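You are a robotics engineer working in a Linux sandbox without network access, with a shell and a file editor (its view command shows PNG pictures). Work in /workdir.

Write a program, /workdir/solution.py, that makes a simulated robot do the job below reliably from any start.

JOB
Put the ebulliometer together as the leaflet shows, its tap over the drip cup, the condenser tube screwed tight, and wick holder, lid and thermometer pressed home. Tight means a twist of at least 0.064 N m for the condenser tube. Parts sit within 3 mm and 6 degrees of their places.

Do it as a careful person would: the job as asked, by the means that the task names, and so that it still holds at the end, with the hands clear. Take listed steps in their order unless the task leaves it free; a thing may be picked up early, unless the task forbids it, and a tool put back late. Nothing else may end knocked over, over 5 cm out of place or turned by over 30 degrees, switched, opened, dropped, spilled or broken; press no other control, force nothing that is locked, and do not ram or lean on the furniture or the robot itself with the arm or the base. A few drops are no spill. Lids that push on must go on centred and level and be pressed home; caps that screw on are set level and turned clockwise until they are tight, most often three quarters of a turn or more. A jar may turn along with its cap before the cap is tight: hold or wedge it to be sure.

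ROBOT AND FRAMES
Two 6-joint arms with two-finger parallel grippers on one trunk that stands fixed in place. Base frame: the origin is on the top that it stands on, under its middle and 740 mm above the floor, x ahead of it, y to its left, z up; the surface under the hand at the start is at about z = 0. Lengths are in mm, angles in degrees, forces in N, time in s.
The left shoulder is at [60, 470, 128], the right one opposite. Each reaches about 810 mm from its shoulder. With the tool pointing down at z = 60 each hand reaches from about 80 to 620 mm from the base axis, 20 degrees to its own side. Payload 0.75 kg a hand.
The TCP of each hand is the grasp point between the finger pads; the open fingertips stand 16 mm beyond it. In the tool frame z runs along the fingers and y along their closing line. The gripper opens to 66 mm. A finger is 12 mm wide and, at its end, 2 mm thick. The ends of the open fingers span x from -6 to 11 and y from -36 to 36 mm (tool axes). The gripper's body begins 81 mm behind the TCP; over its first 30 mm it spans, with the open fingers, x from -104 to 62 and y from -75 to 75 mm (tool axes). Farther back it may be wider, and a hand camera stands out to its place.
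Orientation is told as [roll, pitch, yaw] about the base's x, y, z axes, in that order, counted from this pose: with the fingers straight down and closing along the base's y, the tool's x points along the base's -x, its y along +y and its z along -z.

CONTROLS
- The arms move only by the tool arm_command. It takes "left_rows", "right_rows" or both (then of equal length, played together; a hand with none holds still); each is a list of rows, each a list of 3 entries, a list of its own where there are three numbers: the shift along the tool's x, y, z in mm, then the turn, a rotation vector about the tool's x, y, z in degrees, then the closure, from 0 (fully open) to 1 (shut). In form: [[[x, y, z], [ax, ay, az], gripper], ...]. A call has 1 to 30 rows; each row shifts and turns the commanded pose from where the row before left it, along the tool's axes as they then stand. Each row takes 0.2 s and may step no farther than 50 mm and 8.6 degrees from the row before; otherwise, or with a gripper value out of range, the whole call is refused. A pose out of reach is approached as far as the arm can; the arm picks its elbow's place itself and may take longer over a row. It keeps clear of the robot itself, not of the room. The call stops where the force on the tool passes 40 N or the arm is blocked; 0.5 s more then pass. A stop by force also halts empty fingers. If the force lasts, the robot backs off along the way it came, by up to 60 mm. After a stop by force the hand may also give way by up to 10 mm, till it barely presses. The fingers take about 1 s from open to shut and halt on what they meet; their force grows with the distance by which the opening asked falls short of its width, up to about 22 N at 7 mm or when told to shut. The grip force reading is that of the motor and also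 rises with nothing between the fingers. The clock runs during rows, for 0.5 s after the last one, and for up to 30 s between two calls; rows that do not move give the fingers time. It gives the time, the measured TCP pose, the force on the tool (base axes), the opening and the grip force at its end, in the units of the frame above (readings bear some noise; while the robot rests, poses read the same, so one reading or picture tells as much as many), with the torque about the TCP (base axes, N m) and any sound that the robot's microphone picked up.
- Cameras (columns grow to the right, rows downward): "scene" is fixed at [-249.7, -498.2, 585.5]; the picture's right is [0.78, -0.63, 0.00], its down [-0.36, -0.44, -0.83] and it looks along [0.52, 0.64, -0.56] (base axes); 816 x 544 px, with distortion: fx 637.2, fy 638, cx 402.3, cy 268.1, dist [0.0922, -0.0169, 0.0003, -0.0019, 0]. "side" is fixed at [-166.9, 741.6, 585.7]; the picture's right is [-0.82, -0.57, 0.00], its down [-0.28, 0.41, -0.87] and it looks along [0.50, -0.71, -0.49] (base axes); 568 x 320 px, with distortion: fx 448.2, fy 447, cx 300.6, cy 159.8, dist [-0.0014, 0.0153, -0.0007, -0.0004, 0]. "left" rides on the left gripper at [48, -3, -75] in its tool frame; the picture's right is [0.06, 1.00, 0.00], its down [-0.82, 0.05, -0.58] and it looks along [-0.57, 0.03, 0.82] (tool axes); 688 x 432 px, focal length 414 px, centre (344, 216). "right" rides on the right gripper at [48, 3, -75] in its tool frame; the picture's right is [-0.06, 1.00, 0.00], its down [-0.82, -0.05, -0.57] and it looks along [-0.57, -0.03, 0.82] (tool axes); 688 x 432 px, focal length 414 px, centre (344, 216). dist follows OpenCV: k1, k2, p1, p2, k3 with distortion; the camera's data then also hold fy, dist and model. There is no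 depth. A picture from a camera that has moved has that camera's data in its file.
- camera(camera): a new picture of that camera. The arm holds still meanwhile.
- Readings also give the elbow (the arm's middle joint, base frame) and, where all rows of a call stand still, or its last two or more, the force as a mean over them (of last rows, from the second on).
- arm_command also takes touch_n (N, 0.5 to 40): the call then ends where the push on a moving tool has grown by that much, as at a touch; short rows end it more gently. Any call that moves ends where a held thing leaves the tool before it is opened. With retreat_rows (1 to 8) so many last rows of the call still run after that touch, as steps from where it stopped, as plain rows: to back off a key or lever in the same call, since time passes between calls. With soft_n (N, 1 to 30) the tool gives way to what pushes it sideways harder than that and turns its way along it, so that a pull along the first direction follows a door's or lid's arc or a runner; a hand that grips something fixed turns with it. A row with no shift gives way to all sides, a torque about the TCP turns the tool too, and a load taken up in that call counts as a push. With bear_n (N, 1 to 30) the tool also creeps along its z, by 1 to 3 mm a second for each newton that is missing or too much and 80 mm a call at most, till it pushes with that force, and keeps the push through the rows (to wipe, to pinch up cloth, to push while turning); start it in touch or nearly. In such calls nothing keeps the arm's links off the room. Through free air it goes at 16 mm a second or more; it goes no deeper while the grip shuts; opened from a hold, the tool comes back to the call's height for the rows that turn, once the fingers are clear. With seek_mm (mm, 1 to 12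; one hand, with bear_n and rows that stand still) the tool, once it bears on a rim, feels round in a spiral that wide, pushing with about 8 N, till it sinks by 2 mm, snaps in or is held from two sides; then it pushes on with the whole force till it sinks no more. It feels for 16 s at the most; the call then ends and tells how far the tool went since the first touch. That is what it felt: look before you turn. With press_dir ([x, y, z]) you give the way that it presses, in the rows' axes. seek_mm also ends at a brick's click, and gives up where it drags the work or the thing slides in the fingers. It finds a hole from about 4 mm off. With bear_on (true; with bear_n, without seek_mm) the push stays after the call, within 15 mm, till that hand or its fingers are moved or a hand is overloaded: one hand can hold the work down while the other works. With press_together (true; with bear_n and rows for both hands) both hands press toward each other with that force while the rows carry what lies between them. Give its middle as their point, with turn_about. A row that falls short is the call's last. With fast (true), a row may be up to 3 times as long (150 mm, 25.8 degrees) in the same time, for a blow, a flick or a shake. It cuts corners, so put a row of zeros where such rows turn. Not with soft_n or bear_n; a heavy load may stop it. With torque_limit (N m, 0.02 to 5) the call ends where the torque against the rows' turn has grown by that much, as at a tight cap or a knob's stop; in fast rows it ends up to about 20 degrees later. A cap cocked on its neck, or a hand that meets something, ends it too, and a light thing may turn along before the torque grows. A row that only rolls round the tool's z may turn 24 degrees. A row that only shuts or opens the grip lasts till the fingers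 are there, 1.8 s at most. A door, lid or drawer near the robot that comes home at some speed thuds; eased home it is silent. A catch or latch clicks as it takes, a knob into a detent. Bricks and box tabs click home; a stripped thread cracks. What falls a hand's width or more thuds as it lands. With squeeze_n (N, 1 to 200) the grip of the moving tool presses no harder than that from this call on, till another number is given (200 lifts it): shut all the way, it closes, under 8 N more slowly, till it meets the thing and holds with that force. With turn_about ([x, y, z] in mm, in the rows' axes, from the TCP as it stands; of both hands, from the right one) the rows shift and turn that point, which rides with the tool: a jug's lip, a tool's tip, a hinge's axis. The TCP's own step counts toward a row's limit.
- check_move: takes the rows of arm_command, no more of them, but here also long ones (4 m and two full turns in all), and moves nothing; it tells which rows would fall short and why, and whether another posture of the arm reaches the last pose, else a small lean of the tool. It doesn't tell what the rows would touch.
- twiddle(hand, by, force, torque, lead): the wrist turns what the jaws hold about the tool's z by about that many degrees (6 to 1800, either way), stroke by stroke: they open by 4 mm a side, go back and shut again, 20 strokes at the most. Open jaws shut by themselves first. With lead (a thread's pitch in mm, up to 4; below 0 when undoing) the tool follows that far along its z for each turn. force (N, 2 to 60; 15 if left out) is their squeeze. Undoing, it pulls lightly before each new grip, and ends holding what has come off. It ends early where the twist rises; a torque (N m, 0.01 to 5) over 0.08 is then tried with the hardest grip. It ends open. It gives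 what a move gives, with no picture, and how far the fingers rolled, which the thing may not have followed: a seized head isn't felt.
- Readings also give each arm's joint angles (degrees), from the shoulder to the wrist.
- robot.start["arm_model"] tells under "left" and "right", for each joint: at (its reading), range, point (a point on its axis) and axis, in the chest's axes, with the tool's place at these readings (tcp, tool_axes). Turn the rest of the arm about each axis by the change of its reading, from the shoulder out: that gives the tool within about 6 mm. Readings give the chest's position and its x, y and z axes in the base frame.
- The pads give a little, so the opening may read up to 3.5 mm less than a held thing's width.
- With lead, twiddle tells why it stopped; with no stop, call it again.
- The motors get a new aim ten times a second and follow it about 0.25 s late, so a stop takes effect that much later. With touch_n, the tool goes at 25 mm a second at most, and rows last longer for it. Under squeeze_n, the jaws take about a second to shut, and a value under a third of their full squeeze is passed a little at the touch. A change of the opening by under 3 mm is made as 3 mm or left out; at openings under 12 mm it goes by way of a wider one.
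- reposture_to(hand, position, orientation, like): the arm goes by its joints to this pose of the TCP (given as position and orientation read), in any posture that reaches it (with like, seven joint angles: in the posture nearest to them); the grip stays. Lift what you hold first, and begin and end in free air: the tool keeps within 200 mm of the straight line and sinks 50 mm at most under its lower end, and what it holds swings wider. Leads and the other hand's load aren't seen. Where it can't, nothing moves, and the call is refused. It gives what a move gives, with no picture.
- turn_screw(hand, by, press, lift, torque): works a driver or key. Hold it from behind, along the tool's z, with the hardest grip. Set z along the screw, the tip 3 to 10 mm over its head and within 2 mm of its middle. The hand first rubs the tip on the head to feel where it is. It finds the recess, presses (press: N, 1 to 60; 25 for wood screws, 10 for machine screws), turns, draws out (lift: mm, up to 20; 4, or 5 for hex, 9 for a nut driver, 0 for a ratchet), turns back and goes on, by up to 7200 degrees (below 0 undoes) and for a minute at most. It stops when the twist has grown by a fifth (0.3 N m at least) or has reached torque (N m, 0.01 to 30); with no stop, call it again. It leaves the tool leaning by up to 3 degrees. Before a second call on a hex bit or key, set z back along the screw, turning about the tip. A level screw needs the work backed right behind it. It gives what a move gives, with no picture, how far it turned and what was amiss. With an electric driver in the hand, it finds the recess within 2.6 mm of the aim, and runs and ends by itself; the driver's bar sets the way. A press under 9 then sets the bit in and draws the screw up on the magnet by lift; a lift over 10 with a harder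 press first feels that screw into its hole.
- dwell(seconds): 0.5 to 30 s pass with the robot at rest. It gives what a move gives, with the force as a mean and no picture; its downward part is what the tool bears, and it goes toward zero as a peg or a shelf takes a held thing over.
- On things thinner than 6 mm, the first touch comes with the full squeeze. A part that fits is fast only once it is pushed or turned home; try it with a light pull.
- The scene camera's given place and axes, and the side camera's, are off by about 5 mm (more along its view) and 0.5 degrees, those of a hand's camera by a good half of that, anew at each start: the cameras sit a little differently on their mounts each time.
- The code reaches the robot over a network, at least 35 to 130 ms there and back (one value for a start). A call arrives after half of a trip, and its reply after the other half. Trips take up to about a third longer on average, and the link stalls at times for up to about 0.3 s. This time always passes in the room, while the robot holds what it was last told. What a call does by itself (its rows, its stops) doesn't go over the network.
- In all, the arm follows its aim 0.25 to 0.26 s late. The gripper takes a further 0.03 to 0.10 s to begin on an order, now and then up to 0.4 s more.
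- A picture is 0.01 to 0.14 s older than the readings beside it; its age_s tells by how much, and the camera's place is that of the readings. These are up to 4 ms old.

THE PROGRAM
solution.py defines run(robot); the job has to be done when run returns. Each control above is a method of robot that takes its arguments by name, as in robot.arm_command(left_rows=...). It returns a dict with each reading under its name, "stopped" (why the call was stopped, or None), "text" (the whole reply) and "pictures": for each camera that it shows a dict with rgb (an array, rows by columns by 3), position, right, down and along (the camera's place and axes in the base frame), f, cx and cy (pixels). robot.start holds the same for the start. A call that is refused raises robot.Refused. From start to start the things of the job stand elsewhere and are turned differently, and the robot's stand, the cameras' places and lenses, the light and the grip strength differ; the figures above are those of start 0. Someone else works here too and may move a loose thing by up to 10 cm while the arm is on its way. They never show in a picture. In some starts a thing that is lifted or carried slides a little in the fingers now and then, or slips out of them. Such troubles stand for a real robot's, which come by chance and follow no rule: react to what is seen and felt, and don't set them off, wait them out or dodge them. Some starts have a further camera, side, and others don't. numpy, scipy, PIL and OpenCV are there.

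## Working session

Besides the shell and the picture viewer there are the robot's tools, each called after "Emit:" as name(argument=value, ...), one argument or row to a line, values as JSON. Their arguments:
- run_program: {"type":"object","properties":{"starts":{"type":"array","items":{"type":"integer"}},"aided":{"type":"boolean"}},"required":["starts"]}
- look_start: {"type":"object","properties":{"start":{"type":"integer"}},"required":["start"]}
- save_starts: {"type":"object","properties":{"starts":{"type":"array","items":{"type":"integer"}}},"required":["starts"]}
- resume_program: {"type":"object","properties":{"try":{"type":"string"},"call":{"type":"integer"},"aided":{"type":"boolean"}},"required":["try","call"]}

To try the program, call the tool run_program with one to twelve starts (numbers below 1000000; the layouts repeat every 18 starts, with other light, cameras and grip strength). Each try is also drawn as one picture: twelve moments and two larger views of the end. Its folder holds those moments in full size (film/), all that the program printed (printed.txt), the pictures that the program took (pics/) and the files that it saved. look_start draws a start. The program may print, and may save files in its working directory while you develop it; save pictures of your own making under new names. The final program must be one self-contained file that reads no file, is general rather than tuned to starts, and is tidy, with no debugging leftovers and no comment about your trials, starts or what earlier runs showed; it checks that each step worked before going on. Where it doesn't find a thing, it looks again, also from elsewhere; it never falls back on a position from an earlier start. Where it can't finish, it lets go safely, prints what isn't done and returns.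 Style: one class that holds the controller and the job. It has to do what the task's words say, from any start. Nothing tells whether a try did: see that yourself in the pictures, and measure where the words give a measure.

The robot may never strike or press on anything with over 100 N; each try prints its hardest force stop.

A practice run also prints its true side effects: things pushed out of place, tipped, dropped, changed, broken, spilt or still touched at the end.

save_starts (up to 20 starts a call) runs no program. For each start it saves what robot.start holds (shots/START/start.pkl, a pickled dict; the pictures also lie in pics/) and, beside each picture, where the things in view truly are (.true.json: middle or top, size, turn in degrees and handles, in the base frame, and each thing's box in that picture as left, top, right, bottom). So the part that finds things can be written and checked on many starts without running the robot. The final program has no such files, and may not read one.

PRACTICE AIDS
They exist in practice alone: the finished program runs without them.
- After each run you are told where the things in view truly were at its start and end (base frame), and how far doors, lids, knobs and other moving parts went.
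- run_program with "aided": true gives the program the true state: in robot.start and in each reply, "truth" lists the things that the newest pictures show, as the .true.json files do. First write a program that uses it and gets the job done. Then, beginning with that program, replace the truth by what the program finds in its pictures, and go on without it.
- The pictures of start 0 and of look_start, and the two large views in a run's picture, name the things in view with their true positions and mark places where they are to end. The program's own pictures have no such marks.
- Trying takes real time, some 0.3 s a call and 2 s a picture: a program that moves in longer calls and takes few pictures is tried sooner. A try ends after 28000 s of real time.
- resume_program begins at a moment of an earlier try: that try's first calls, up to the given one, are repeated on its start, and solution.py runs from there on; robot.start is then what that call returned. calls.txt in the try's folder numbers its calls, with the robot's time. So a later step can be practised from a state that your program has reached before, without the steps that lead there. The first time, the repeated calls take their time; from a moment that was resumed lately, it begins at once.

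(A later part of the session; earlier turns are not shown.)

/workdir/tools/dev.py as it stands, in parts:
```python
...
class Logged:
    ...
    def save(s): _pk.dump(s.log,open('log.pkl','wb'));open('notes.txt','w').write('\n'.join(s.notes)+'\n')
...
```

```bash
cd /workdir && cat src/d_estimate.py
```

```text
# ---------------------------------------------------------------- the job

ARM_DOUBT = np.r_[7, 7, 5, radians([0.2, 0.2, 0.3, 0.7, 0.7, 0.7, 1.5, 2.5, 2.5]),
                  0.5, 0.5, 0.5, radians([0.12, 0.12, 0.12]), 3, 3, 3, radians([0.3, 0.3, 0.3])]
START_DOUBT = np.diag(np.r_[ARM_DOUBT, ARM_DOUBT, np.zeros(6 * len(SHAPES))] ** 2)
SLOTS = {"left": slice(0, 24), "right": slice(24, 48),  # where each arm and thing lies in the filter's state
         **{name: slice(48 + 6 * index, 54 + 6 * index) for index, name in enumerate(SHAPES)}}

RACKED = ("tube", "thermometer", "wick")
RACK_DEPTH = {"tube": 22, "thermometer": 16, "wick": 23}
SEARCH_ORDER = ("foot", "rack", "leaflet", "boiler", "chimney", "lid", "cup", "jacket", "lamp", *RACKED)
GOOD_SUPPORT = 0.5  # the share of its edges that a thing must show in a picture
FAINT = {"lamp": 0.82, "jacket": 0.92, "tube": 0.92, "thermometer": 0.9}  # these show fewer of theirs
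SURE = 0.8  # the evidence that ends a search
YAWS = spin(2, radians(np.arange(0, 360, 4)))
# Where a hand stands to see the table: heading from its shoulder toward the middle, reach of the
# tool, its own heading from there, and its lean.
SWEEP = np.array([(-10, 220, -120, -10), (20, 260, -140, -10), (40, 260, -120, -10), (80, 270, -120, -10),
                  (100, 330, -80, -10), (90, 400, -100, -10), (60, 330, -60, -10), (20, 400, -100, -10),
                  (20, 330, 40, -10), (30, 340, 40, 15), (70, 400, 160, -10), (62, 270, 0, 10)], float)

WALL_AHEAD, WALL_RIGHT = 700.0, -660.0
LIFT = 45.0
LEANS, HEADINGS = radians(np.arange(0, 80, 15)), radians(np.arange(-180, 180, 15))
WAYS_OUT = np.array([(0, 0, -55), (48, 0, -22), (-48, 0, -22)], float)
WAYS_IN = WAYS_OUT[:2]  # from these the hand's camera sees what is to be gripped

# How far a fitted part can shift (mm) and turn (degrees) in its seat.
PLAY = {"foot": (0.8, 0.4), "lamp": (0.5, 0), "cup": (0.5, 0), "chimney": (0.4, 1), "boiler": (0.4, 1.5),
        "jacket": (0.3, 0)}
NUDGES = [(0, 0), (0, 0), (1.2, 0), (-1, 0.8)]  # the aim of each try at a seat
COLLAR, COLLAR_GAP, PITCH = shift(z=31.5), 32.0, 1.5
TIGHT = 0.18  # N m over the idle twist; leaves a margin for the friction of the joints
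SLOT_PLAY = radians(7)  # of the tap in the chimney's slot, either way
LEEWAY = np.array([1.4, radians(2.5), radians(3.5)])  # of the boiler's middle, its tap and the chimney's slot


def all_grips(name):
    return grips(STEPS[name].tips, LEANS[:, None], HEADINGS).reshape(-1, 4, 4)


def open_gap(name):
    """How far the fingers open round a part."""
    return min(OPEN, STEPS[name].width + 22)


class Assembler:
    def __init__(self, robot):
        self.robot = robot
        self.reading = robot.start
        self.rng = np.random.default_rng(0)
        self.error = {hand: np.zeros(24) for hand in SIDE}
        self.posture = {hand: self.joints(hand) for hand in SIDE}
        self.poses = {}  # in the base frame, or in the tool frame of the hand that holds the thing
        self.holder = {}
        self.votes = {}  # for each of the YAWS of a thing, how well it has matched the pictures
        self.built = ["foot"]
        self.subject = None  # the part that is being worked on
        self.open_view = {}
        self.lost = set()
        self.origin = {}  # where each part was picked up
        self.grip = np.eye(4)  # how the part in hand was taken
        self.turn = np.eye(4)  # how it is to be turned on its seat
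        self.watcher = "left"  # the hand that watches it
        self.snapped = False  # whether it was heard to snap in
        self.blind = []  # grips on the way to which a thing did not show
        self.closure = {hand: 0.0 for hand in SIDE}
        self.lead = {hand: np.zeros(6) for hand in SIDE}  # how far the commanded joints are ahead of the real ones
        self.cov = START_DOUBT.copy()

    # ------------------------------------------------------------ what is known

    def joints(self, hand):
        axes = Rotation.from_euler("xyz", self.reading[hand + "_orientation"], degrees=True).as_matrix()
        return solve_joints(hand, pose(self.reading[hand + "_position"], axes) @ DOWN)

    def gap(self, hand):
        return self.reading[hand + "_finger_gap"]

    def gaps(self):
        return {hand: self.gap(hand) for hand in SIDE}

    def frames(self, hand, joints=None):
        return true_frames(hand, self.joints(hand) if joints is None else joints, self.error[hand])

    def tool(self, hand):
        return self.frames(hand)[2]

    def where(self, name, joints=None):
        hand = self.holder.get(name)
        if hand is None:
            return self.poses[name]
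        return self.frames(hand, joints and joints[hand])[2] @ self.poses[name]

    def slopes(self, name, joints=None):
        """How a thing twists, in its own frame, with each entry of the filter's state."""
        slopes = np.zeros((6, len(self.cov)))
        slopes[:, SLOTS[name]] = np.eye(6)
        hand = self.holder.get(name)
        if hand:
            slopes[:, SLOTS[hand]] = adjoint(inv(self.poses[name])) @ error_slopes(
                hand, joints[hand] if joints else self.joints(hand), self.error[hand])[0]
        return slopes

    def assume(self, name, frame, doubt, on=None):
        """Starts the estimate of a thing anew; it shares the uncertainty of the thing it is on."""
        self.poses[name] = frame
        self.holder.pop(name, None)
        self.votes[name] = np.zeros(len(YAWS))
        slopes = np.zeros((6, len(self.cov)))
        if on:
            slopes[:, SLOTS[on]] = adjoint(inv(frame) @ self.poses[on])
        self.rebase(name, slopes, doubt)

    def rebase(self, name, slopes, doubt):
        slot = SLOTS[name]
        self.cov[slot] = slopes @ self.cov
        self.cov[:, slot] = self.cov @ slopes.T
        self.cov[slot, slot] += doubt

    def hand_over(self, name, hand):
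        """From now on a thing rides with this hand or, with None, stays where it is."""
        self.drift({side: self.joints(side) for side in SIDE})
        frame, slopes = self.where(name), self.slopes(name)
        self.holder.pop(name, None)
        if hand:
            self.holder[name] = hand
            frame = inv(self.tool(hand)) @ frame
            slopes[:, SLOTS[hand]] -= adjoint(inv(frame)) @ error_slopes(hand, self.joints(hand), self.error[hand])[0]
        self.poses[name] = frame
        self.rebase(name, slopes, 0)

    def unsettle(self, names, doubt, centre=np.eye(4)):
        """Allows for a common move of these things about a frame that is given in the first one's."""
        slopes = np.zeros((len(self.cov), 6))
        for name in names:
            slopes[SLOTS[name]] = adjoint(inv(self.where(name)) @ self.where(names[0]) @ centre)
        self.cov = self.cov + slopes @ doubt @ slopes.T

    def stack(self, name):
        """A thing and the fitted parts that stand on it."""
        return [name] + [part for rider in self.built[1:] if STEPS[rider].base == name for part in self.stack(rider)]

    def jostle(self, scale=1.0):
        """Allows for the play that the fitted parts have in their seats."""
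        for name, (across, yaw) in PLAY.items():
            if name in self.built:
                self.unsettle(self.stack(name), spread(scale * across, 0, 0, scale * yaw))

    def drift(self, joints):
        """The part of an arm's error that belongs to its posture fades as the arm moves."""
        for hand in SIDE:
            keep = np.exp(-norm(joints[hand] - self.posture[hand]) / 0.8)
            index = SLOTS[hand].start + np.arange(12, 18)
            self.error[hand][12:18] *= keep
            self.cov[index] *= keep
            self.cov[:, index] *= keep
            self.cov[index, index] += (1 - keep ** 2) * ARM_DOUBT[12:18] ** 2
        self.posture = joints

    def absorb(self, slopes, fit, floor):
        gain = self.cov @ slopes.T @ inv(np.eye(6) + fit.information @ (slopes @ self.cov @ slopes.T + floor))
        self.cov = self.cov - gain @ fit.information @ slopes @ self.cov
        self.cov = (self.cov + self.cov.T) / 2
        step = gain @ fit.pull
        self.error = {hand: error + step[SLOTS[hand]] for hand, error in self.error.items()}
        self.poses = {name: frame @ twist(step[SLOTS[name]]) for name, frame in self.poses.items()}

    def belief(self):
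        return deepcopy((self.cov, self.error, self.poses, self.votes, self.posture))

    def restore(self, belief):
        self.cov, self.error, self.poses, self.votes, self.posture = deepcopy(belief)

    # ------------------------------------------------------------ seeing

    def add_view(self, picture, hand):
        view = make_view(picture, hand, {side: self.joints(side) for side in SIDE}, self.gaps())
        if view.gaps[hand] > OPEN - 2:
            self.observe_fingers(view)
            self.open_view[hand] = view
        mask_fingers(view, MOUNT[hand] @ twist(self.error[hand][18:]))
        return view

    def observe_fingers(self, view):
        """The open fingers show how the camera sits on the hand."""
        frame = inv(MOUNT[view.hand] @ twist(self.error[view.hand][18:]))
        samples = finger_shape(view.gaps[view.hand]).samples
        samples = samples[view.free[pixel_index(view, project(view, placed(frame, samples[:, :3])))]]
        slopes = np.zeros((6, len(self.cov)))
        slopes[:, SLOTS[view.hand]][:, 18:] = -adjoint(inv(frame))
        floor = spread(0.7, tilt=0.4)
        prior = slopes @ self.cov @ slopes.T + floor
        fit = self.best_fit(view, frame, lambda _: (samples[:, :3], samples[:, 3:6]), prior)
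        if fit and fit.support > GOOD_SUPPORT:
            self.absorb(slopes, fit, floor)

    def camera(self, view):
        return self.frames(view.hand, view.joints[view.hand])[3]

    def unhidden(self, view, name, points):
        """The indices of those points of a thing that neither the robot nor another thing hides."""
        other, camera = OTHER[view.hand], self.camera(view)
        balls = np.vstack([FIXED_BALLS, arm_balls(self.frames(other, view.joints[other]), view.gaps[other])])
        index = np.flatnonzero(~hidden_by_balls(balls, points, camera[:3, 3]).any(1))
        for blocker in self.poses.keys() - {name}:
            local, solid = inv(self.where(blocker, view.joints)), SHAPES[blocker]
            targets, source = placed(local, points[index]), (local @ camera)[:3, 3]
            if hidden_by_balls(np.array([[*solid.centre, solid.radius]]), targets, source).any():
                index = index[~hidden_by_shape(solid, targets, source)]
        return index

    def visible_edges(self, view, name, frame):
        """Points and directions of the edges that show when a thing has this pose before the camera."""
        form, eye = SHAPES[name], inv(frame)[:3, 3]
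        points = edge_points(form.samples, eye)
        seen = placed(frame, points)
        index = np.flatnonzero((seen[:, 2] > 25) & view.free[pixel_index(view, project(view, seen))])
        if len(index):
            index = index[~hidden_by_shape(form, points[index], eye)]
            index = index[self.unhidden(view, name, placed(self.camera(view), seen[index]))]
        return points[index], form.samples[index, 3:6]

    def best_fit(self, view, frame, edges_at, prior):
        points, directions = edges_at(frame)
        if len(points) < 14:
            return None
        fits = []
        starts = search_twists(view, frame, points, directions, prior, self.rng)
        if starts.any():
            points, directions = edges_at(frame @ twist(starts[0]))
        if len(points) < 14:
            return None
        for start in starts:
            fit = fit_edges(view, frame, points, directions, prior, start)
            fit.merit = fit.support - 0.004 * fit.twist @ solve(prior + 1e-12 * np.eye(6), fit.twist)
            fits.append(fit)
        return max(fits, key=lambda fit: fit.merit)

    def sighting(self, view, name):
        """The pose of a thing before the camera, its slopes and the error that any one picture leaves."""
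        frame = inv(self.camera(view)) @ self.where(name, view.joints)
        centre = placed(frame, SHAPES[name].centre[None])[0]
        if norm(centre) > 900 or (abs(centre[:2]) > (0.85, 0.55) * centre[2:] + 1.3 * SHAPES[name].radius).any():
            return None
        slopes = self.slopes(name, view.joints)
        slopes[:, SLOTS[view.hand]] -= adjoint(inv(frame)) @ error_slopes(
            view.hand, view.joints[view.hand], self.error[view.hand])[1]
        sight = np.r_[centre @ frame[:3, :3], 0, 0, 0]
        floor = spread(0.1 + 0.0005 * norm(centre), tilt=0.25) * (25 if name == "leaflet" else 1)
        return frame, slopes, floor + np.outer(sight, sight) * 0.006 ** 2

    def vote(self, view, name, frame):
        """Counts what a picture says for each turn of a thing about its axis, and turns the thing
        if another one than its own is ahead. Tells if it did."""
        tolerance = max(1.5, 0.8 * view.focal / norm(placed(frame, SHAPES[name].centre[None])))
        votes = self.votes[name] + [turn_support(view, option, *self.visible_edges(view, name, option), tolerance)
                                    for option in frame @ YAWS]
        best = votes.argmax() if votes.max() > votes[[-2, -1, 0, 1, 2]].max() + 1.5 else 0
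        self.votes[name] = np.roll(votes - votes.max(), -best).clip(-40)
        if best:
            for poses in (self.poses, self.origin):
                if name in poses:
                    poses[name] = poses[name] @ YAWS[best]
            self.rebase(name, adjoint(inv(YAWS[best])) @ np.eye(len(self.cov))[SLOTS[name]], spread(1, 0, 0, 4))
        return best != 0

    def is_calibrated(self, hand):
        """Till the bend of its wrist is known, a sliver of a thing could fit anywhere in a hand's picture."""
        return self.cov.diagonal()[SLOTS[hand]][10] < radians(1.5) ** 2

    def observe(self, view, name, voting=True):
        """Fits a thing to a picture and, if it fits, corrects all that is known. Gives the fit, or
        None where too little of the thing shows."""
        self.drift(view.joints)
        sighting = self.sighting(view, name)
        if sighting is None:
            return None
        frame, slopes, floor = sighting
        fit = self.best_fit(view, frame, partial(self.visible_edges, view, name), slopes @ self.cov @ slopes.T + floor)
        if fit is None or fit.count < 60 and not self.is_calibrated(view.hand):
            return None
        fit.support /= FAINT.get(name, 1)
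        if fit.support > 0.4 and voting and name in ("chimney", "boiler") and name not in self.built:
            if self.vote(view, name, frame @ twist(fit.twist)):
                return self.observe(view, name, False)
        if fit.support > GOOD_SUPPORT:
            self.absorb(slopes, fit, floor)
        return fit

    def foresee(self, view, name):
        """Narrows the uncertainty as a picture that is yet to be taken would."""
        sighting = self.sighting(view, name)
        if sighting:
            frame, slopes, floor = sighting
            points, directions = self.visible_edges(view, name, frame)
            if len(points) > 25:
                rates = edge_slopes(view, frame, points, directions)[2]
                noise = (0.6 + (2 * MODEL_ERROR * view.focal / norm(frame[:3, 3])) ** 2) * (1 + len(points) / 150)
                self.absorb(slopes, SimpleNamespace(information=rates.T @ rates / noise, pull=np.zeros(6)), floor)

    def allow_jump(self, name):
        if name in self.holder:
            self.loosen(name, 4)
        else:
            self.unsettle([name], spread(4, 1.5, 2), pose(SHAPES[name].centre))

    def watch(self, view, name):
        """Observes a thing, and allows for a jump where a pose well off its estimate fits clearly better.
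        Such a pose stays in doubt till further pictures bear it out."""
        before = self.belief()
        fit = self.observe(view, name)
        if fit and fit.support < 0.75:
            after = self.belief()
            self.restore(before)
            self.allow_jump(name)
            wide = self.observe(view, name, False)
            if wide and wide.support > max(fit.support + 0.12, GOOD_SUPPORT + 0.1):
                self.allow_jump(name)
                return wide
            self.restore(after)
        return fit

    def observe_all(self, view):
        """Observes the best known things first and the subject last."""
        variances = self.cov.diagonal()
        names = sorted(self.poses, key=lambda name: (name == self.subject, variances[SLOTS[name]].sum()))
        return {name: (self.watch if name == self.subject else self.observe)(view, name) for name in names}

    def evidence(self, name, views):
        """How well the pictures bear out the assumed pose of a thing; they refine it on the way."""
        total = 0.0
        for view in views:
            fit = self.observe(view, name)
            if fit:
                total += (fit.support - GOOD_SUPPORT) * min(1.0, 2.5 * fit.count / len(SHAPES[name].samples))
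            if total < -0.2:
                break
        return total

    def candidates(self, name, last, views, fallen):
        """Poses that a thing may have: its last one, in its seat, in the rack, on the table, or as it may
        have fallen. Each comes with its doubt in level axes, what it stands on, and the pictures."""
        if last is not None:
            yield last, spread(2, 1, 2), None, views
        if name in self.origin:
            rule = STEPS[name]
            yield self.seat(name) @ shift(z=rule.entry / 2), spread(2, rule.entry / 2, 4), rule.base, views
        if name in RACKED and "rack" in self.poses:
            for x in (-65, 0, 65):
                hole = self.poses["rack"] @ shift(x, 0, RACK_DEPTH[name])
                if all(norm(hole - self.where(other)) > 30 for other in RACKED if other in self.poses):
                    yield hole, spread(0.5, 5 if fallen else 0.4, 0.4, 0), "rack", views
        rests = [(np.eye(4), False)] * (name not in RACKED)
        if fallen:
            rests += [(rest, False) for rest in TOPPLED[name]] + [(rest, True) for rest in PROPPED[name]]
        guesses = [(support, frame, view) for rest, propped in rests for view in views
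                   for support, frame in guess_poses(view, self.camera(view), SHAPES[name], rest,
                                                     partial(self.unhidden, view, name), self.rng)
                   if self.is_plausible(name, frame, propped)]
        for _, frame, view in sorted(guesses, key=lambda guess: -guess[0])[:7 + 5 * len(rests)]:
            level = frame[2, 2] > 0.999
            doubt = spread(15, 0.05, 0.05, 6 * (not SHAPES[name].round)) if level else spread(8, 1, 2.5, 6)
            yield frame, doubt, None, [view] + [other for other in views if other is not view]

    def find(self, name, views, fallen):
        """Keeps the pose of a thing that the pictures bear out best. Gives its evidence, or 0 without one."""
        last = self.poses.pop(name, None)
        before, best, most = self.belief(), None, 0.3 if fallen else 0.15
        for frame, doubt, on, pictures in self.candidates(name, last, views, fallen):
            level = adjoint(inv(pose(axes=frame[:3, :3])))
            self.assume(name, frame, level @ doubt @ level.T, on)
            total = self.evidence(name, pictures)
            if total > most:
                best, most = self.belief(), total
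            self.restore(before)
        self.restore(best or before)
        return most if best else 0

    def is_plausible(self, name, frame, propped):
        """The leaflet faces the robot. Another thing lies well before the wall and not inside a third one;
        if it is propped, it lies by its prop."""
        if name == "leaflet":
            return frame[:3, 1] @ frame[:3, 3] > 0
        points = np.vstack([frame[:3, 3] + 14 * Z, placed(frame, SHAPES[name].centre[None])])
        apart = np.min([(np.inf, np.inf)] + [distance_to_shape(SHAPES[other], placed(inv(self.where(other)), points))
                                             for other in self.poses], 0)
        return apart[0] > 0 and points[1, 0] < WALL_AHEAD - 25 and not (propped and apart[1] > SHAPES[name].radius)
```

```bash
cd /workdir && ls runs/038_start326/pics | grep png | tail -30 | tr '\n' ' '; sed -n 66,200p runs/038_start326/calls.txt | cut -c1-170
```

```text
064_right.png 067_right.png 073_left.png 078_left.png 085_left.png 088_left.png 092_left.png 096_right.png 098_right.png 103_left.png 111_left.png 123_left.png 126_left.png 129_left.png 132_left.png 139_left.png 151_left.png 153_left.png 157_left.png 159_left.png 166_left.png 178_left.png 182_left.png 185_left.png 190_right.png 194_left.png 197_left.png 199_left.png 202_left.png 209_left.png 66 144.9 s arm_command
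67 145.0 s camera
68 151.1 s arm_command
69 151.1 s camera
70 157.8 s arm_command
71 159.6 s arm_command
72 159.7 s camera
73 166.4 s arm_command
74 171.6 s arm_command
75 171.8 s camera
76 173.1 s arm_command
77 173.1 s camera
78 186.1 s arm_command
79 192.6 s arm_command
80 194.2 s arm_command
81 194.2 s camera
82 195.4 s arm_command
83 196.3 s arm_command
84 197.1 s arm_command
85 197.9 s arm_command
86 198.7 s arm_command
87 199.4 s arm_command
88 199.5 s camera
89 200.4 s arm_command
90 201.1 s arm_command
91 201.9 s arm_command
92 202.7 s arm_command
93 204.3 s arm_command
94 205.5 s arm_command
95 207.4 s arm_command
96 209.0 s arm_command
97 210.0 s arm_command
98 213.8 s arm_command
99 213.9 s camera
100 220.5 s arm_command
101 220.6 s camera
102 227.3 s arm_command
103 229.2 s arm_command
104 229.3 s camera
105 235.5 s arm_command
106 235.6 s camera
107 236.7 s arm_command
108 237.4 s arm_command
109 238.2 s arm_command
110 239.0 s arm_command
111 239.7 s arm_command
112 240.5 s arm_command
113 240.6 s camera
114 241.4 s arm_command
115 242.2 s arm_command
116 243.0 s arm_command
117 243.8 s arm_command
118 245.3 s arm_command
119 246.7 s arm_command
120 248.7 s arm_command
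121 250.2 s arm_command
122 251.4 s arm_command
123 255.1 s arm_command
124 255.2 s camera
125 261.7 s arm_command
126 261.7 s camera
127 268.4 s arm_command
128 270.4 s arm_command
129 270.4 s camera
130 277.0 s arm_command
131 277.1 s camera
132 278.2 s arm_command
133 278.9 s arm_command
134 279.7 s arm_command
135 280.5 s arm_command
136 281.2 s arm_command
137 282.0 s arm_command
138 282.1 s camera
139 283.2 s arm_command
140 283.9 s arm_command
141 284.7 s arm_command
142 285.5 s arm_command
143 287.1 s arm_command
144 288.3 s arm_command
145 290.3 s arm_command
146 291.9 s arm_command
147 293.0 s arm_command
148 296.4 s arm_command
149 296.5 s camera
150 303.1 s arm_command
151 303.9 s arm_command
152 304.0 s camera
153 310.7 s arm_command
154 311.6 s arm_command
155 311.7 s camera
156 318.4 s arm_command
157 320.1 s arm_command
158 326.0 s arm_command
159 326.1 s camera
160 337.9 s arm_command
161 341.7 s arm_command
162 341.7 s camera
163 347.9 s arm_command
164 349.1 s arm_command
165 349.1 s camera
166 352.2 s arm_command
167 352.3 s camera
168 367.3 s arm_command
169 367.4 s camera
170 368.5 s arm_command
171 369.2 s arm_command
172 370.1 s arm_command
173 370.9 s arm_command
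174 371.6 s arm_command
175 372.4 s arm_command
176 372.5 s camera
177 373.3 s arm_command
178 374.2 s arm_command
179 375.1 s arm_command
180 375.9 s arm_command
181 377.4 s arm_command
182 378.6 s arm_command
183 380.6 s arm_command
184 382.1 s arm_command
185 383.2 s arm_command
186 389.8 s arm_command
187 391.5 s arm_command
```

View /workdir/runs/038_start326/film.png

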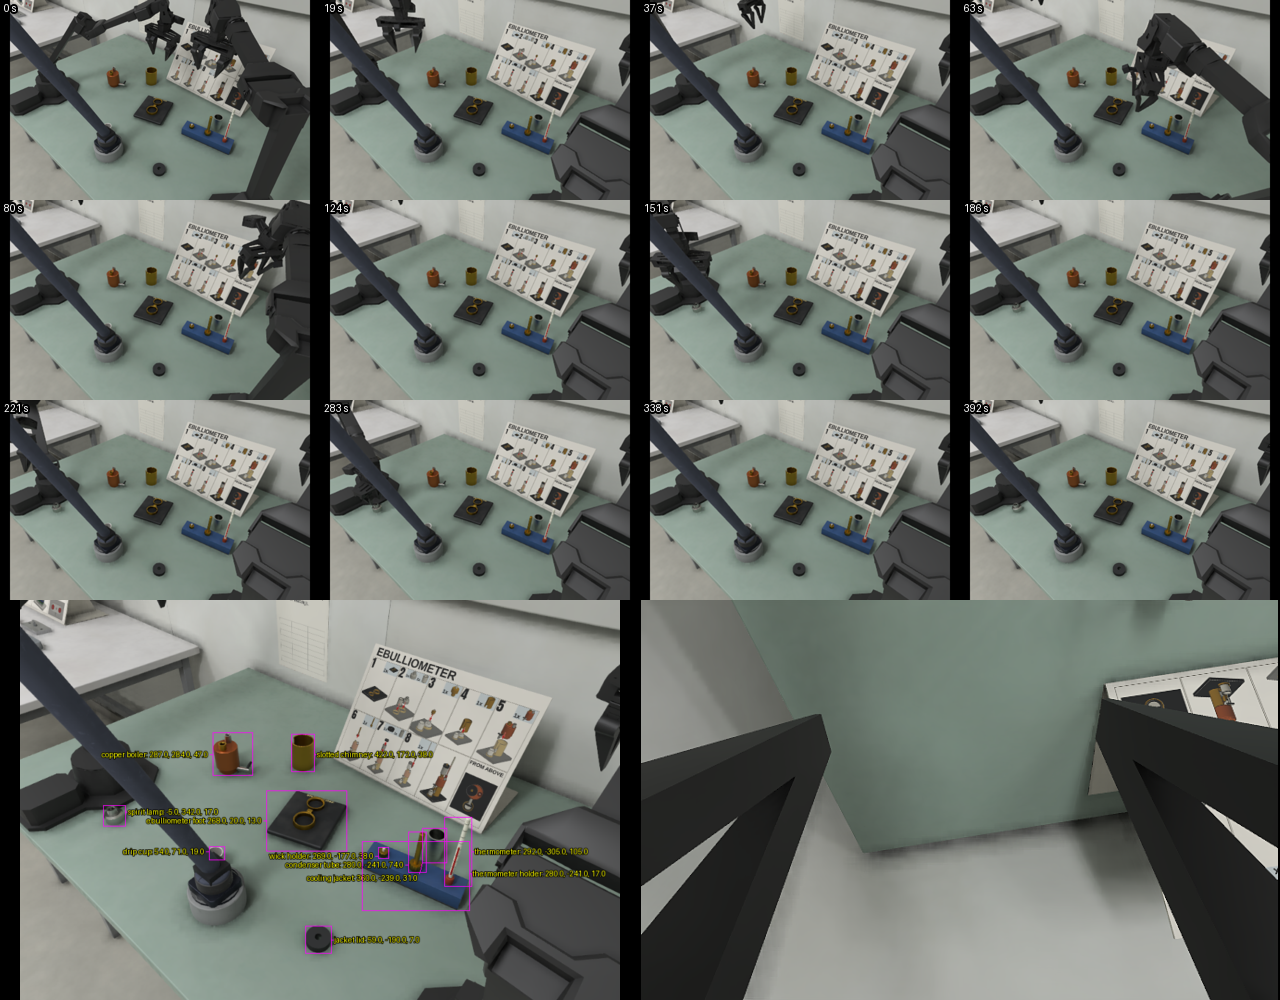

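```bash
cd /workdir && python3 -c "
from PIL import Image, ImageDraw
names=['073_left','078_left','085_left','088_left','092_left','103_left','111_left','123_left','126_left','129_left','132_left','139_left']
import glob
print(sorted(glob.glob('runs/038_start326/pics/*.png'))[-30:])
W=Image.new('RGB',(4*460,3*290))
for i,n in enumerate(names):
    im=Image.open(f'runs/038_start326/pics/{n}.png').resize((460,289));ImageDraw.Draw(im).text((5,5),n,fill=(255,255,0))
    W.paste(im,(i%4*460,i//4*290))
W.save('view/m326.png')
"; cat runs/038_start326/pics/111_left.json
```

```text
['runs/038_start326/pics/064_right.png', 'runs/038_start326/pics/067_right.png', 'runs/038_start326/pics/073_left.png', 'runs/038_start326/pics/078_left.png', 'runs/038_start326/pics/085_left.png', 'runs/038_start326/pics/088_left.png', 'runs/038_start326/pics/092_left.png', 'runs/038_start326/pics/096_right.png', 'runs/038_start326/pics/098_right.png', 'runs/038_start326/pics/103_left.png', 'runs/038_start326/pics/111_left.png', 'runs/038_start326/pics/123_left.png', 'runs/038_start326/pics/126_left.png', 'runs/038_start326/pics/129_left.png', 'runs/038_start326/pics/132_left.png', 'runs/038_start326/pics/139_left.png', 'runs/038_start326/pics/151_left.png', 'runs/038_start326/pics/153_left.png', 'runs/038_start326/pics/157_left.png', 'runs/038_start326/pics/159_left.png', 'runs/038_start326/pics/166_left.png', 'runs/038_start326/pics/178_left.png', 'runs/038_start326/pics/182_left.png', 'runs/038_start326/pics/185_left.png', 'runs/038_start326/pics/190_right.png', 'runs/038_start326/pics/194_left.png', 'runs/038_start326/pics/197_left.png', 'runs/038_start326/pics/199_left.png', 'runs/038_start326/pics/202_left.png', 'runs/038_start326/pics/209_left.png']
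{"position": [12.5, 277.6, 117.3], "right": [-0.8987, -0.4381, 0.0215], "down": [-0.2667, 0.5846, 0.7662], "along": [-0.3482, 0.6829, -0.6422], "f": 414.5, "cx": 344.0, "cy": 216.0, "age_s": 0.02}
```

View /workdir/view/m326.png

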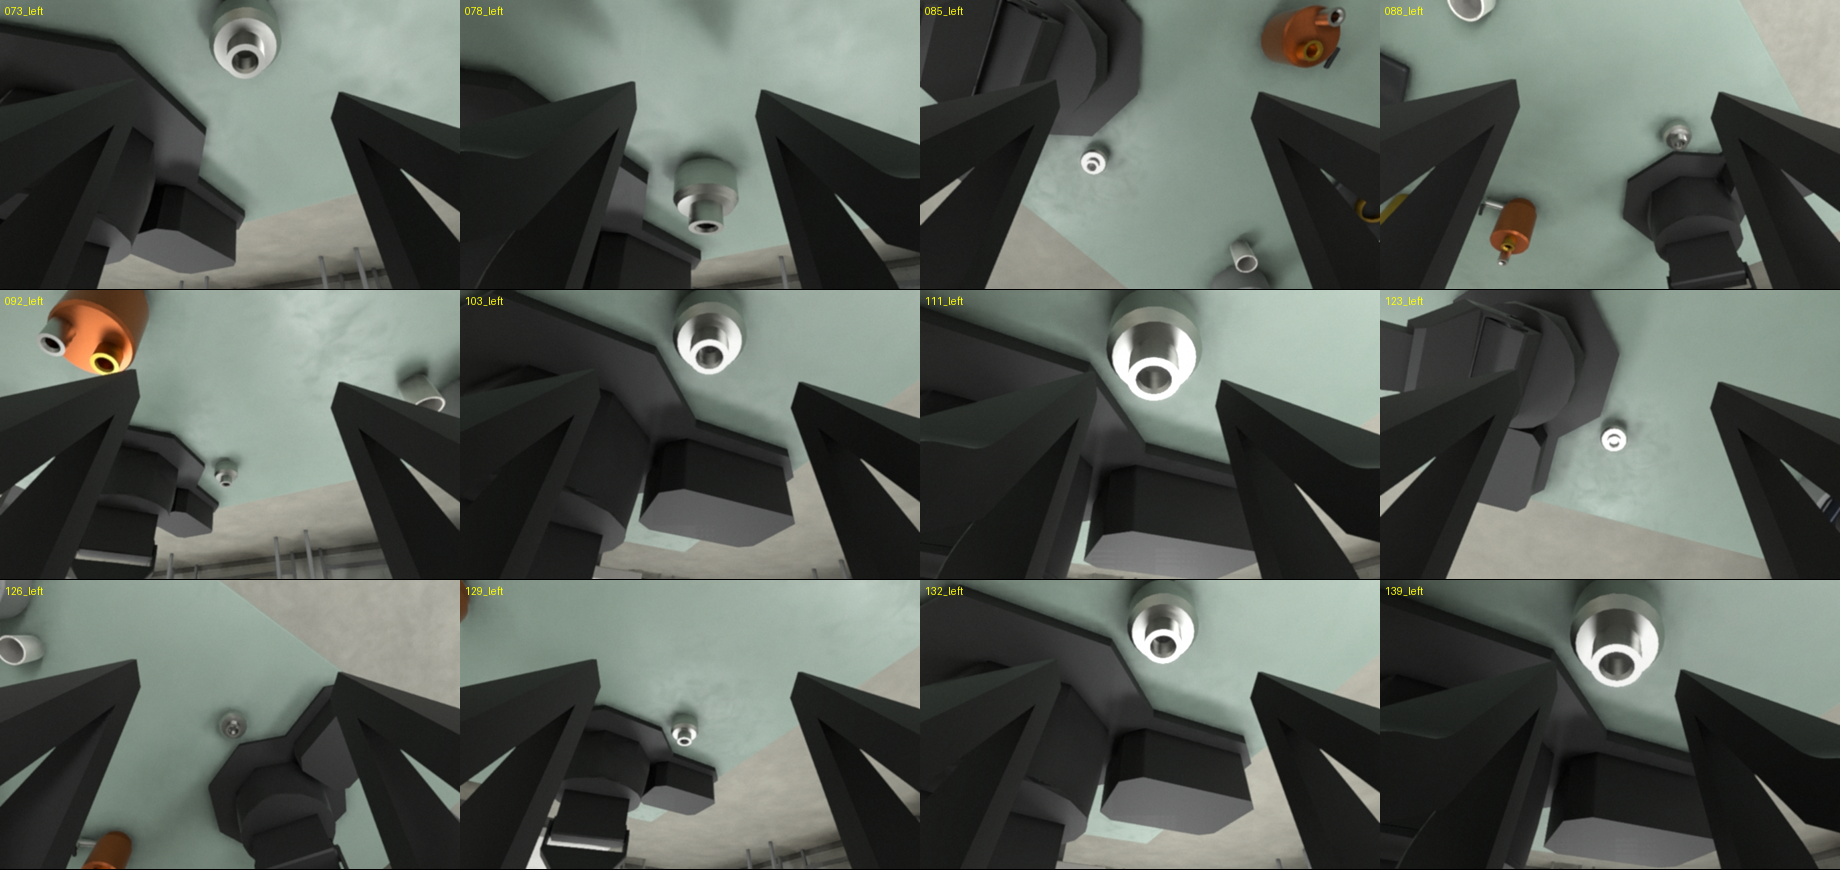

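```bash
cd /workdir && cat src/a_geometry.py
```

```text
"""Assembles an ebulliometer with two arms.

The hand cameras find the parts by their edges. One Kalman filter keeps the poses of the parts
together with the errors of both arms, so that every picture also calibrates the arms. For each
part one hand carries it while the other hand watches it from the side.

Lengths are in mm, angles in radians, forces in N. A pose is a 4 x 4 matrix and a twist is a shift
followed by a rotation vector; most helpers also take whole stacks of them.
"""
from copy import deepcopy
from functools import partial
from types import SimpleNamespace

import cv2
import numpy as np
from numpy import radians
from numpy.linalg import inv, norm, solve
from scipy.sparse.csgraph import shortest_path
from scipy.spatial.transform import Rotation


# ---------------------------------------------------------------- geometry

Z = np.array([0.0, 0.0, 1.0])


def pose(position=(0, 0, 0), axes=np.eye(3)):
    position, axes = np.asarray(position, float), np.asarray(axes, float)
    result = np.zeros(np.broadcast_shapes(position.shape[:-1], axes.shape[:-2]) + (4, 4))
    result[..., :3, :3], result[..., :3, 3], result[..., 3, 3] = axes, position, 1
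    return result


def shift(x=0, y=0, z=0):
    return pose(np.stack(np.broadcast_arrays(x, y, z), -1))


def spin(axis, angle):
    """The pose that is turned about coordinate axis 0, 1 or 2."""
    i, j = (axis + 1) % 3, (axis + 2) % 3
    result = pose(np.zeros(np.shape(angle) + (3,)))
    result[..., i, i] = result[..., j, j] = np.cos(angle)
    result[..., j, i], result[..., i, j] = np.sin(angle), -np.sin(angle)
    return result


def twist(vector):
    vector = np.asarray(vector, float)
    return pose(vector[..., :3], Rotation.from_rotvec(vector[..., 3:]).as_matrix())


def untwist(frame):
    return np.concatenate([frame[..., :3, 3], Rotation.from_matrix(frame[..., :3, :3]).as_rotvec()], -1)


def adjoint(frame):
    """The matrix that takes small twists from a frame to its parent."""
    axes = frame[:3, :3]
    return np.block([[axes, np.cross(frame[:3, 3], axes.T).T], [np.zeros((3, 3)), axes]])


def turned(frame, vectors):
    return vectors @ frame[..., :3, :3].swapaxes(-1, -2)


def placed(frame, points):
    return turned(frame, points) + frame[..., None, :3, 3]


def is_upright(frame):
    return frame[2, 2] > 0.9


def unit(vectors):
    return vectors / np.maximum(norm(vectors, axis=-1, keepdims=True), 1e-12)


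def spread(across, up=None, tilt=0.0, yaw=None):
    """The covariance of a twist from its deviations in mm and degrees."""
    up, yaw = across if up is None else up, tilt if yaw is None else yaw
    return np.diag(np.r_[across, across, up, radians([tilt, tilt, yaw])] ** 2)


# ---------------------------------------------------------------- arms

SIDE = {"left": -1, "right": 1}
OTHER = {"left": "right", "right": "left"}
SHOULDER = {hand: np.array([60.0, -470.0 * side, 128.0]) for hand, side in SIDE.items()}
UPPER_ARM, UPPER_BEND, FOREARM, HAND_LENGTH = 305.85, radians(11.23), 300.0, 199.7
DOWN = spin(1, np.pi)
OPEN = 66.0
PAD = shift(3, 0, 8)
JOINT_STIFFNESS = 1000 * np.array([95, 310, 300, 55, 125, 50])
JOINT_RANGE = radians([(-100, 130), (-90, 66), (28, 165), (-140, 140), (12, 122), (-168, 168)])
JOINT_PLAY = radians([0.13, 0.5, 0.1, 0, 0, 0])
PARKED = radians([0, -25, 85, 0, 110, 0])
MOUNT = {hand: pose([47.5, 2.8 * side, -75.5], Rotation.from_matrix(
    [[-0.0597 * side, -0.8166, -0.5741], [0.9982, -0.0487 * side, -0.0344 * side], [0, -0.5751, 0.818]]
).as_matrix()) for hand, side in SIDE.items()}


def link_frames(hand, joints):
    """The frames of upper arm, forearm and tool."""
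    side = SIDE[hand]
    q1, q2, q3, q4, q5, q6 = np.moveaxis(joints, -1, 0)
    upper = pose(SHOULDER[hand]) @ spin(2, side * q1) @ spin(1, q2 + UPPER_BEND)
    fore = upper @ shift(z=UPPER_ARM) @ spin(1, q3 - UPPER_BEND - np.pi / 2)
    wrist = fore @ shift(FOREARM) @ spin(0, side * q4) @ spin(1, q5) @ spin(0, side * q6)
    return upper, fore, wrist @ spin(1, np.pi / 2) @ shift(z=HAND_LENGTH)


def solve_joints(hand, tool):
    """The joints for a tool pose, elbow up; NaN where it is out of reach."""
    side = SIDE[hand]
    x, y, z = np.moveaxis(tool[..., :3, 3] - HAND_LENGTH * tool[..., :3, 2] - SHOULDER[hand], -1, 0)
    span = np.sqrt(x * x + y * y + z * z)
    heading, rise = np.arctan2(y, x), np.arcsin(z / span)
    with np.errstate(invalid="ignore"):
        upper = np.arccos((UPPER_ARM ** 2 + span ** 2 - FOREARM ** 2) / (2 * UPPER_ARM * span)) + rise
        fore = np.arccos((FOREARM ** 2 + span ** 2 - UPPER_ARM ** 2) / (2 * FOREARM * span)) - rise
    wrist = spin(1, -fore) @ spin(2, -heading) @ tool @ spin(1, -np.pi / 2)
    return np.stack([side * heading, np.pi / 2 - upper - UPPER_BEND, fore + upper + UPPER_BEND,
                     side * np.arctan2(wrist[..., 1, 0], -wrist[..., 2, 0]),
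                     np.arccos(wrist[..., 0, 0].clip(-1, 1)),
                     side * np.arctan2(wrist[..., 0, 1], wrist[..., 0, 2])], -1)


def joint_margin(joints):
    """How far the joints keep from their limits, a straight elbow and a straight wrist."""
    return np.nan_to_num(np.minimum(joints - JOINT_RANGE[:, 0], JOINT_RANGE[:, 1] - joints), nan=-9).min(-1)


def pointing(heading, lean):
    """The tool pointing down, leaning toward the heading with its camera behind."""
    return spin(2, heading) @ spin(1, -lean) @ DOWN


def grips(tips, leans, headings):
    """Tool poses that hold an upright axis between the pads, with the fingertips at this height."""
    return (shift(z=tips + 7.8 * abs(np.cos(leans)) + 5.2 * abs(np.sin(leans))) @ pointing(headings, leans) @ inv(PAD))


def true_frames(hand, joints, error):
    """Upper arm, forearm, tool and camera where they truly are. The error of an arm is a twist of
    its base, six joint offsets, a twist that drifts with the posture and a twist of the camera."""
    base = pose(SHOULDER[hand]) @ twist(error[..., :6]) @ pose(-SHOULDER[hand])
    upper, fore, tool = link_frames(hand, joints + error[..., 6:12])
    tool = base @ tool @ twist(error[..., 12:18])
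    return base @ upper, base @ fore, tool, tool @ MOUNT[hand] @ twist(error[..., 18:])


def true_joints(hand, tool, error):
    """The joint readings at which the tool truly has this pose."""
    base = pose(SHOULDER[hand]) @ twist(error[:6]) @ pose(-SHOULDER[hand])
    return solve_joints(hand, inv(base) @ tool @ inv(twist(error[12:18]))) - error[6:12]


def error_slopes(hand, joints, error):
    """How tool and camera twist, each in its own frame, with each entry of the arm's error."""
    frames = true_frames(hand, joints, error + np.vstack([np.zeros(24), 1e-5 * np.eye(24)]))
    return [untwist(inv(frame[0]) @ frame[1:]).T / 1e-5 for frame in frames[2:]]


# Balls (x, y, z, radius) that cover the links; those of a finger count y from its inner face.
FINGER_BALLS = np.array([(x, radius, z, radius) for z, radius, row in [
    (13, 3, (-1, 3, 7)), (7, 4, (-2, 7)), (0, 5.5, (-3, 7)), (-10, 7.5, (-4, 7)), (-24, 11, (-6, 7)),
    (-42, 15, (-8, 6)), (-64, 19, (-5, 5))] for x in row])
HAND_BALLS = np.array([(x, y, -99, 20) for x in (-8, 8) for y in (-57, -30, 0, 30, 57)] + [
    (0, 0, -130, 35), (0, 0, -165, 35), (0, 0, -200, 38), (-45, 0, -115, 28), (-78, 0, -113, 30),
    (48, 0, -86, 17), (32, 0, -108, 18)], float)
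FOREARM_BALLS = np.array([(-15, 0, 0, 52)] + [(x, 0, 0, 38) for x in range(50, 300, 50)], float)
UPPER_BALLS = np.array([(-20, 0, z, 50) for z in (130, 190, 250)], float)
FIXED_BALLS = np.array([(60, 470, 20, 95), (60, -470, 20, 95), (0, 0, 5, 52), (0, 0, 30, 52), (0, 0, 70, 42)]
                       + [(-0.33 * z, 0, 105 + z, 30) for z in range(0, 600, 30)], float)


def moved_balls(frame, balls):
    centres = placed(frame, balls[:, :3])
    return np.concatenate([centres, np.broadcast_to(balls[:, 3:], centres.shape[:-1] + (1,))], -1)


def arm_balls(frames, gap):
    finger = FINGER_BALLS + [0, gap / 2, 0, 0]
    hand = np.vstack([finger, finger * [1, -1, 1, 1], HAND_BALLS])
    return np.concatenate([moved_balls(frame, balls)
                           for frame, balls in zip(frames, (UPPER_BALLS, FOREARM_BALLS, hand))], -2)
```

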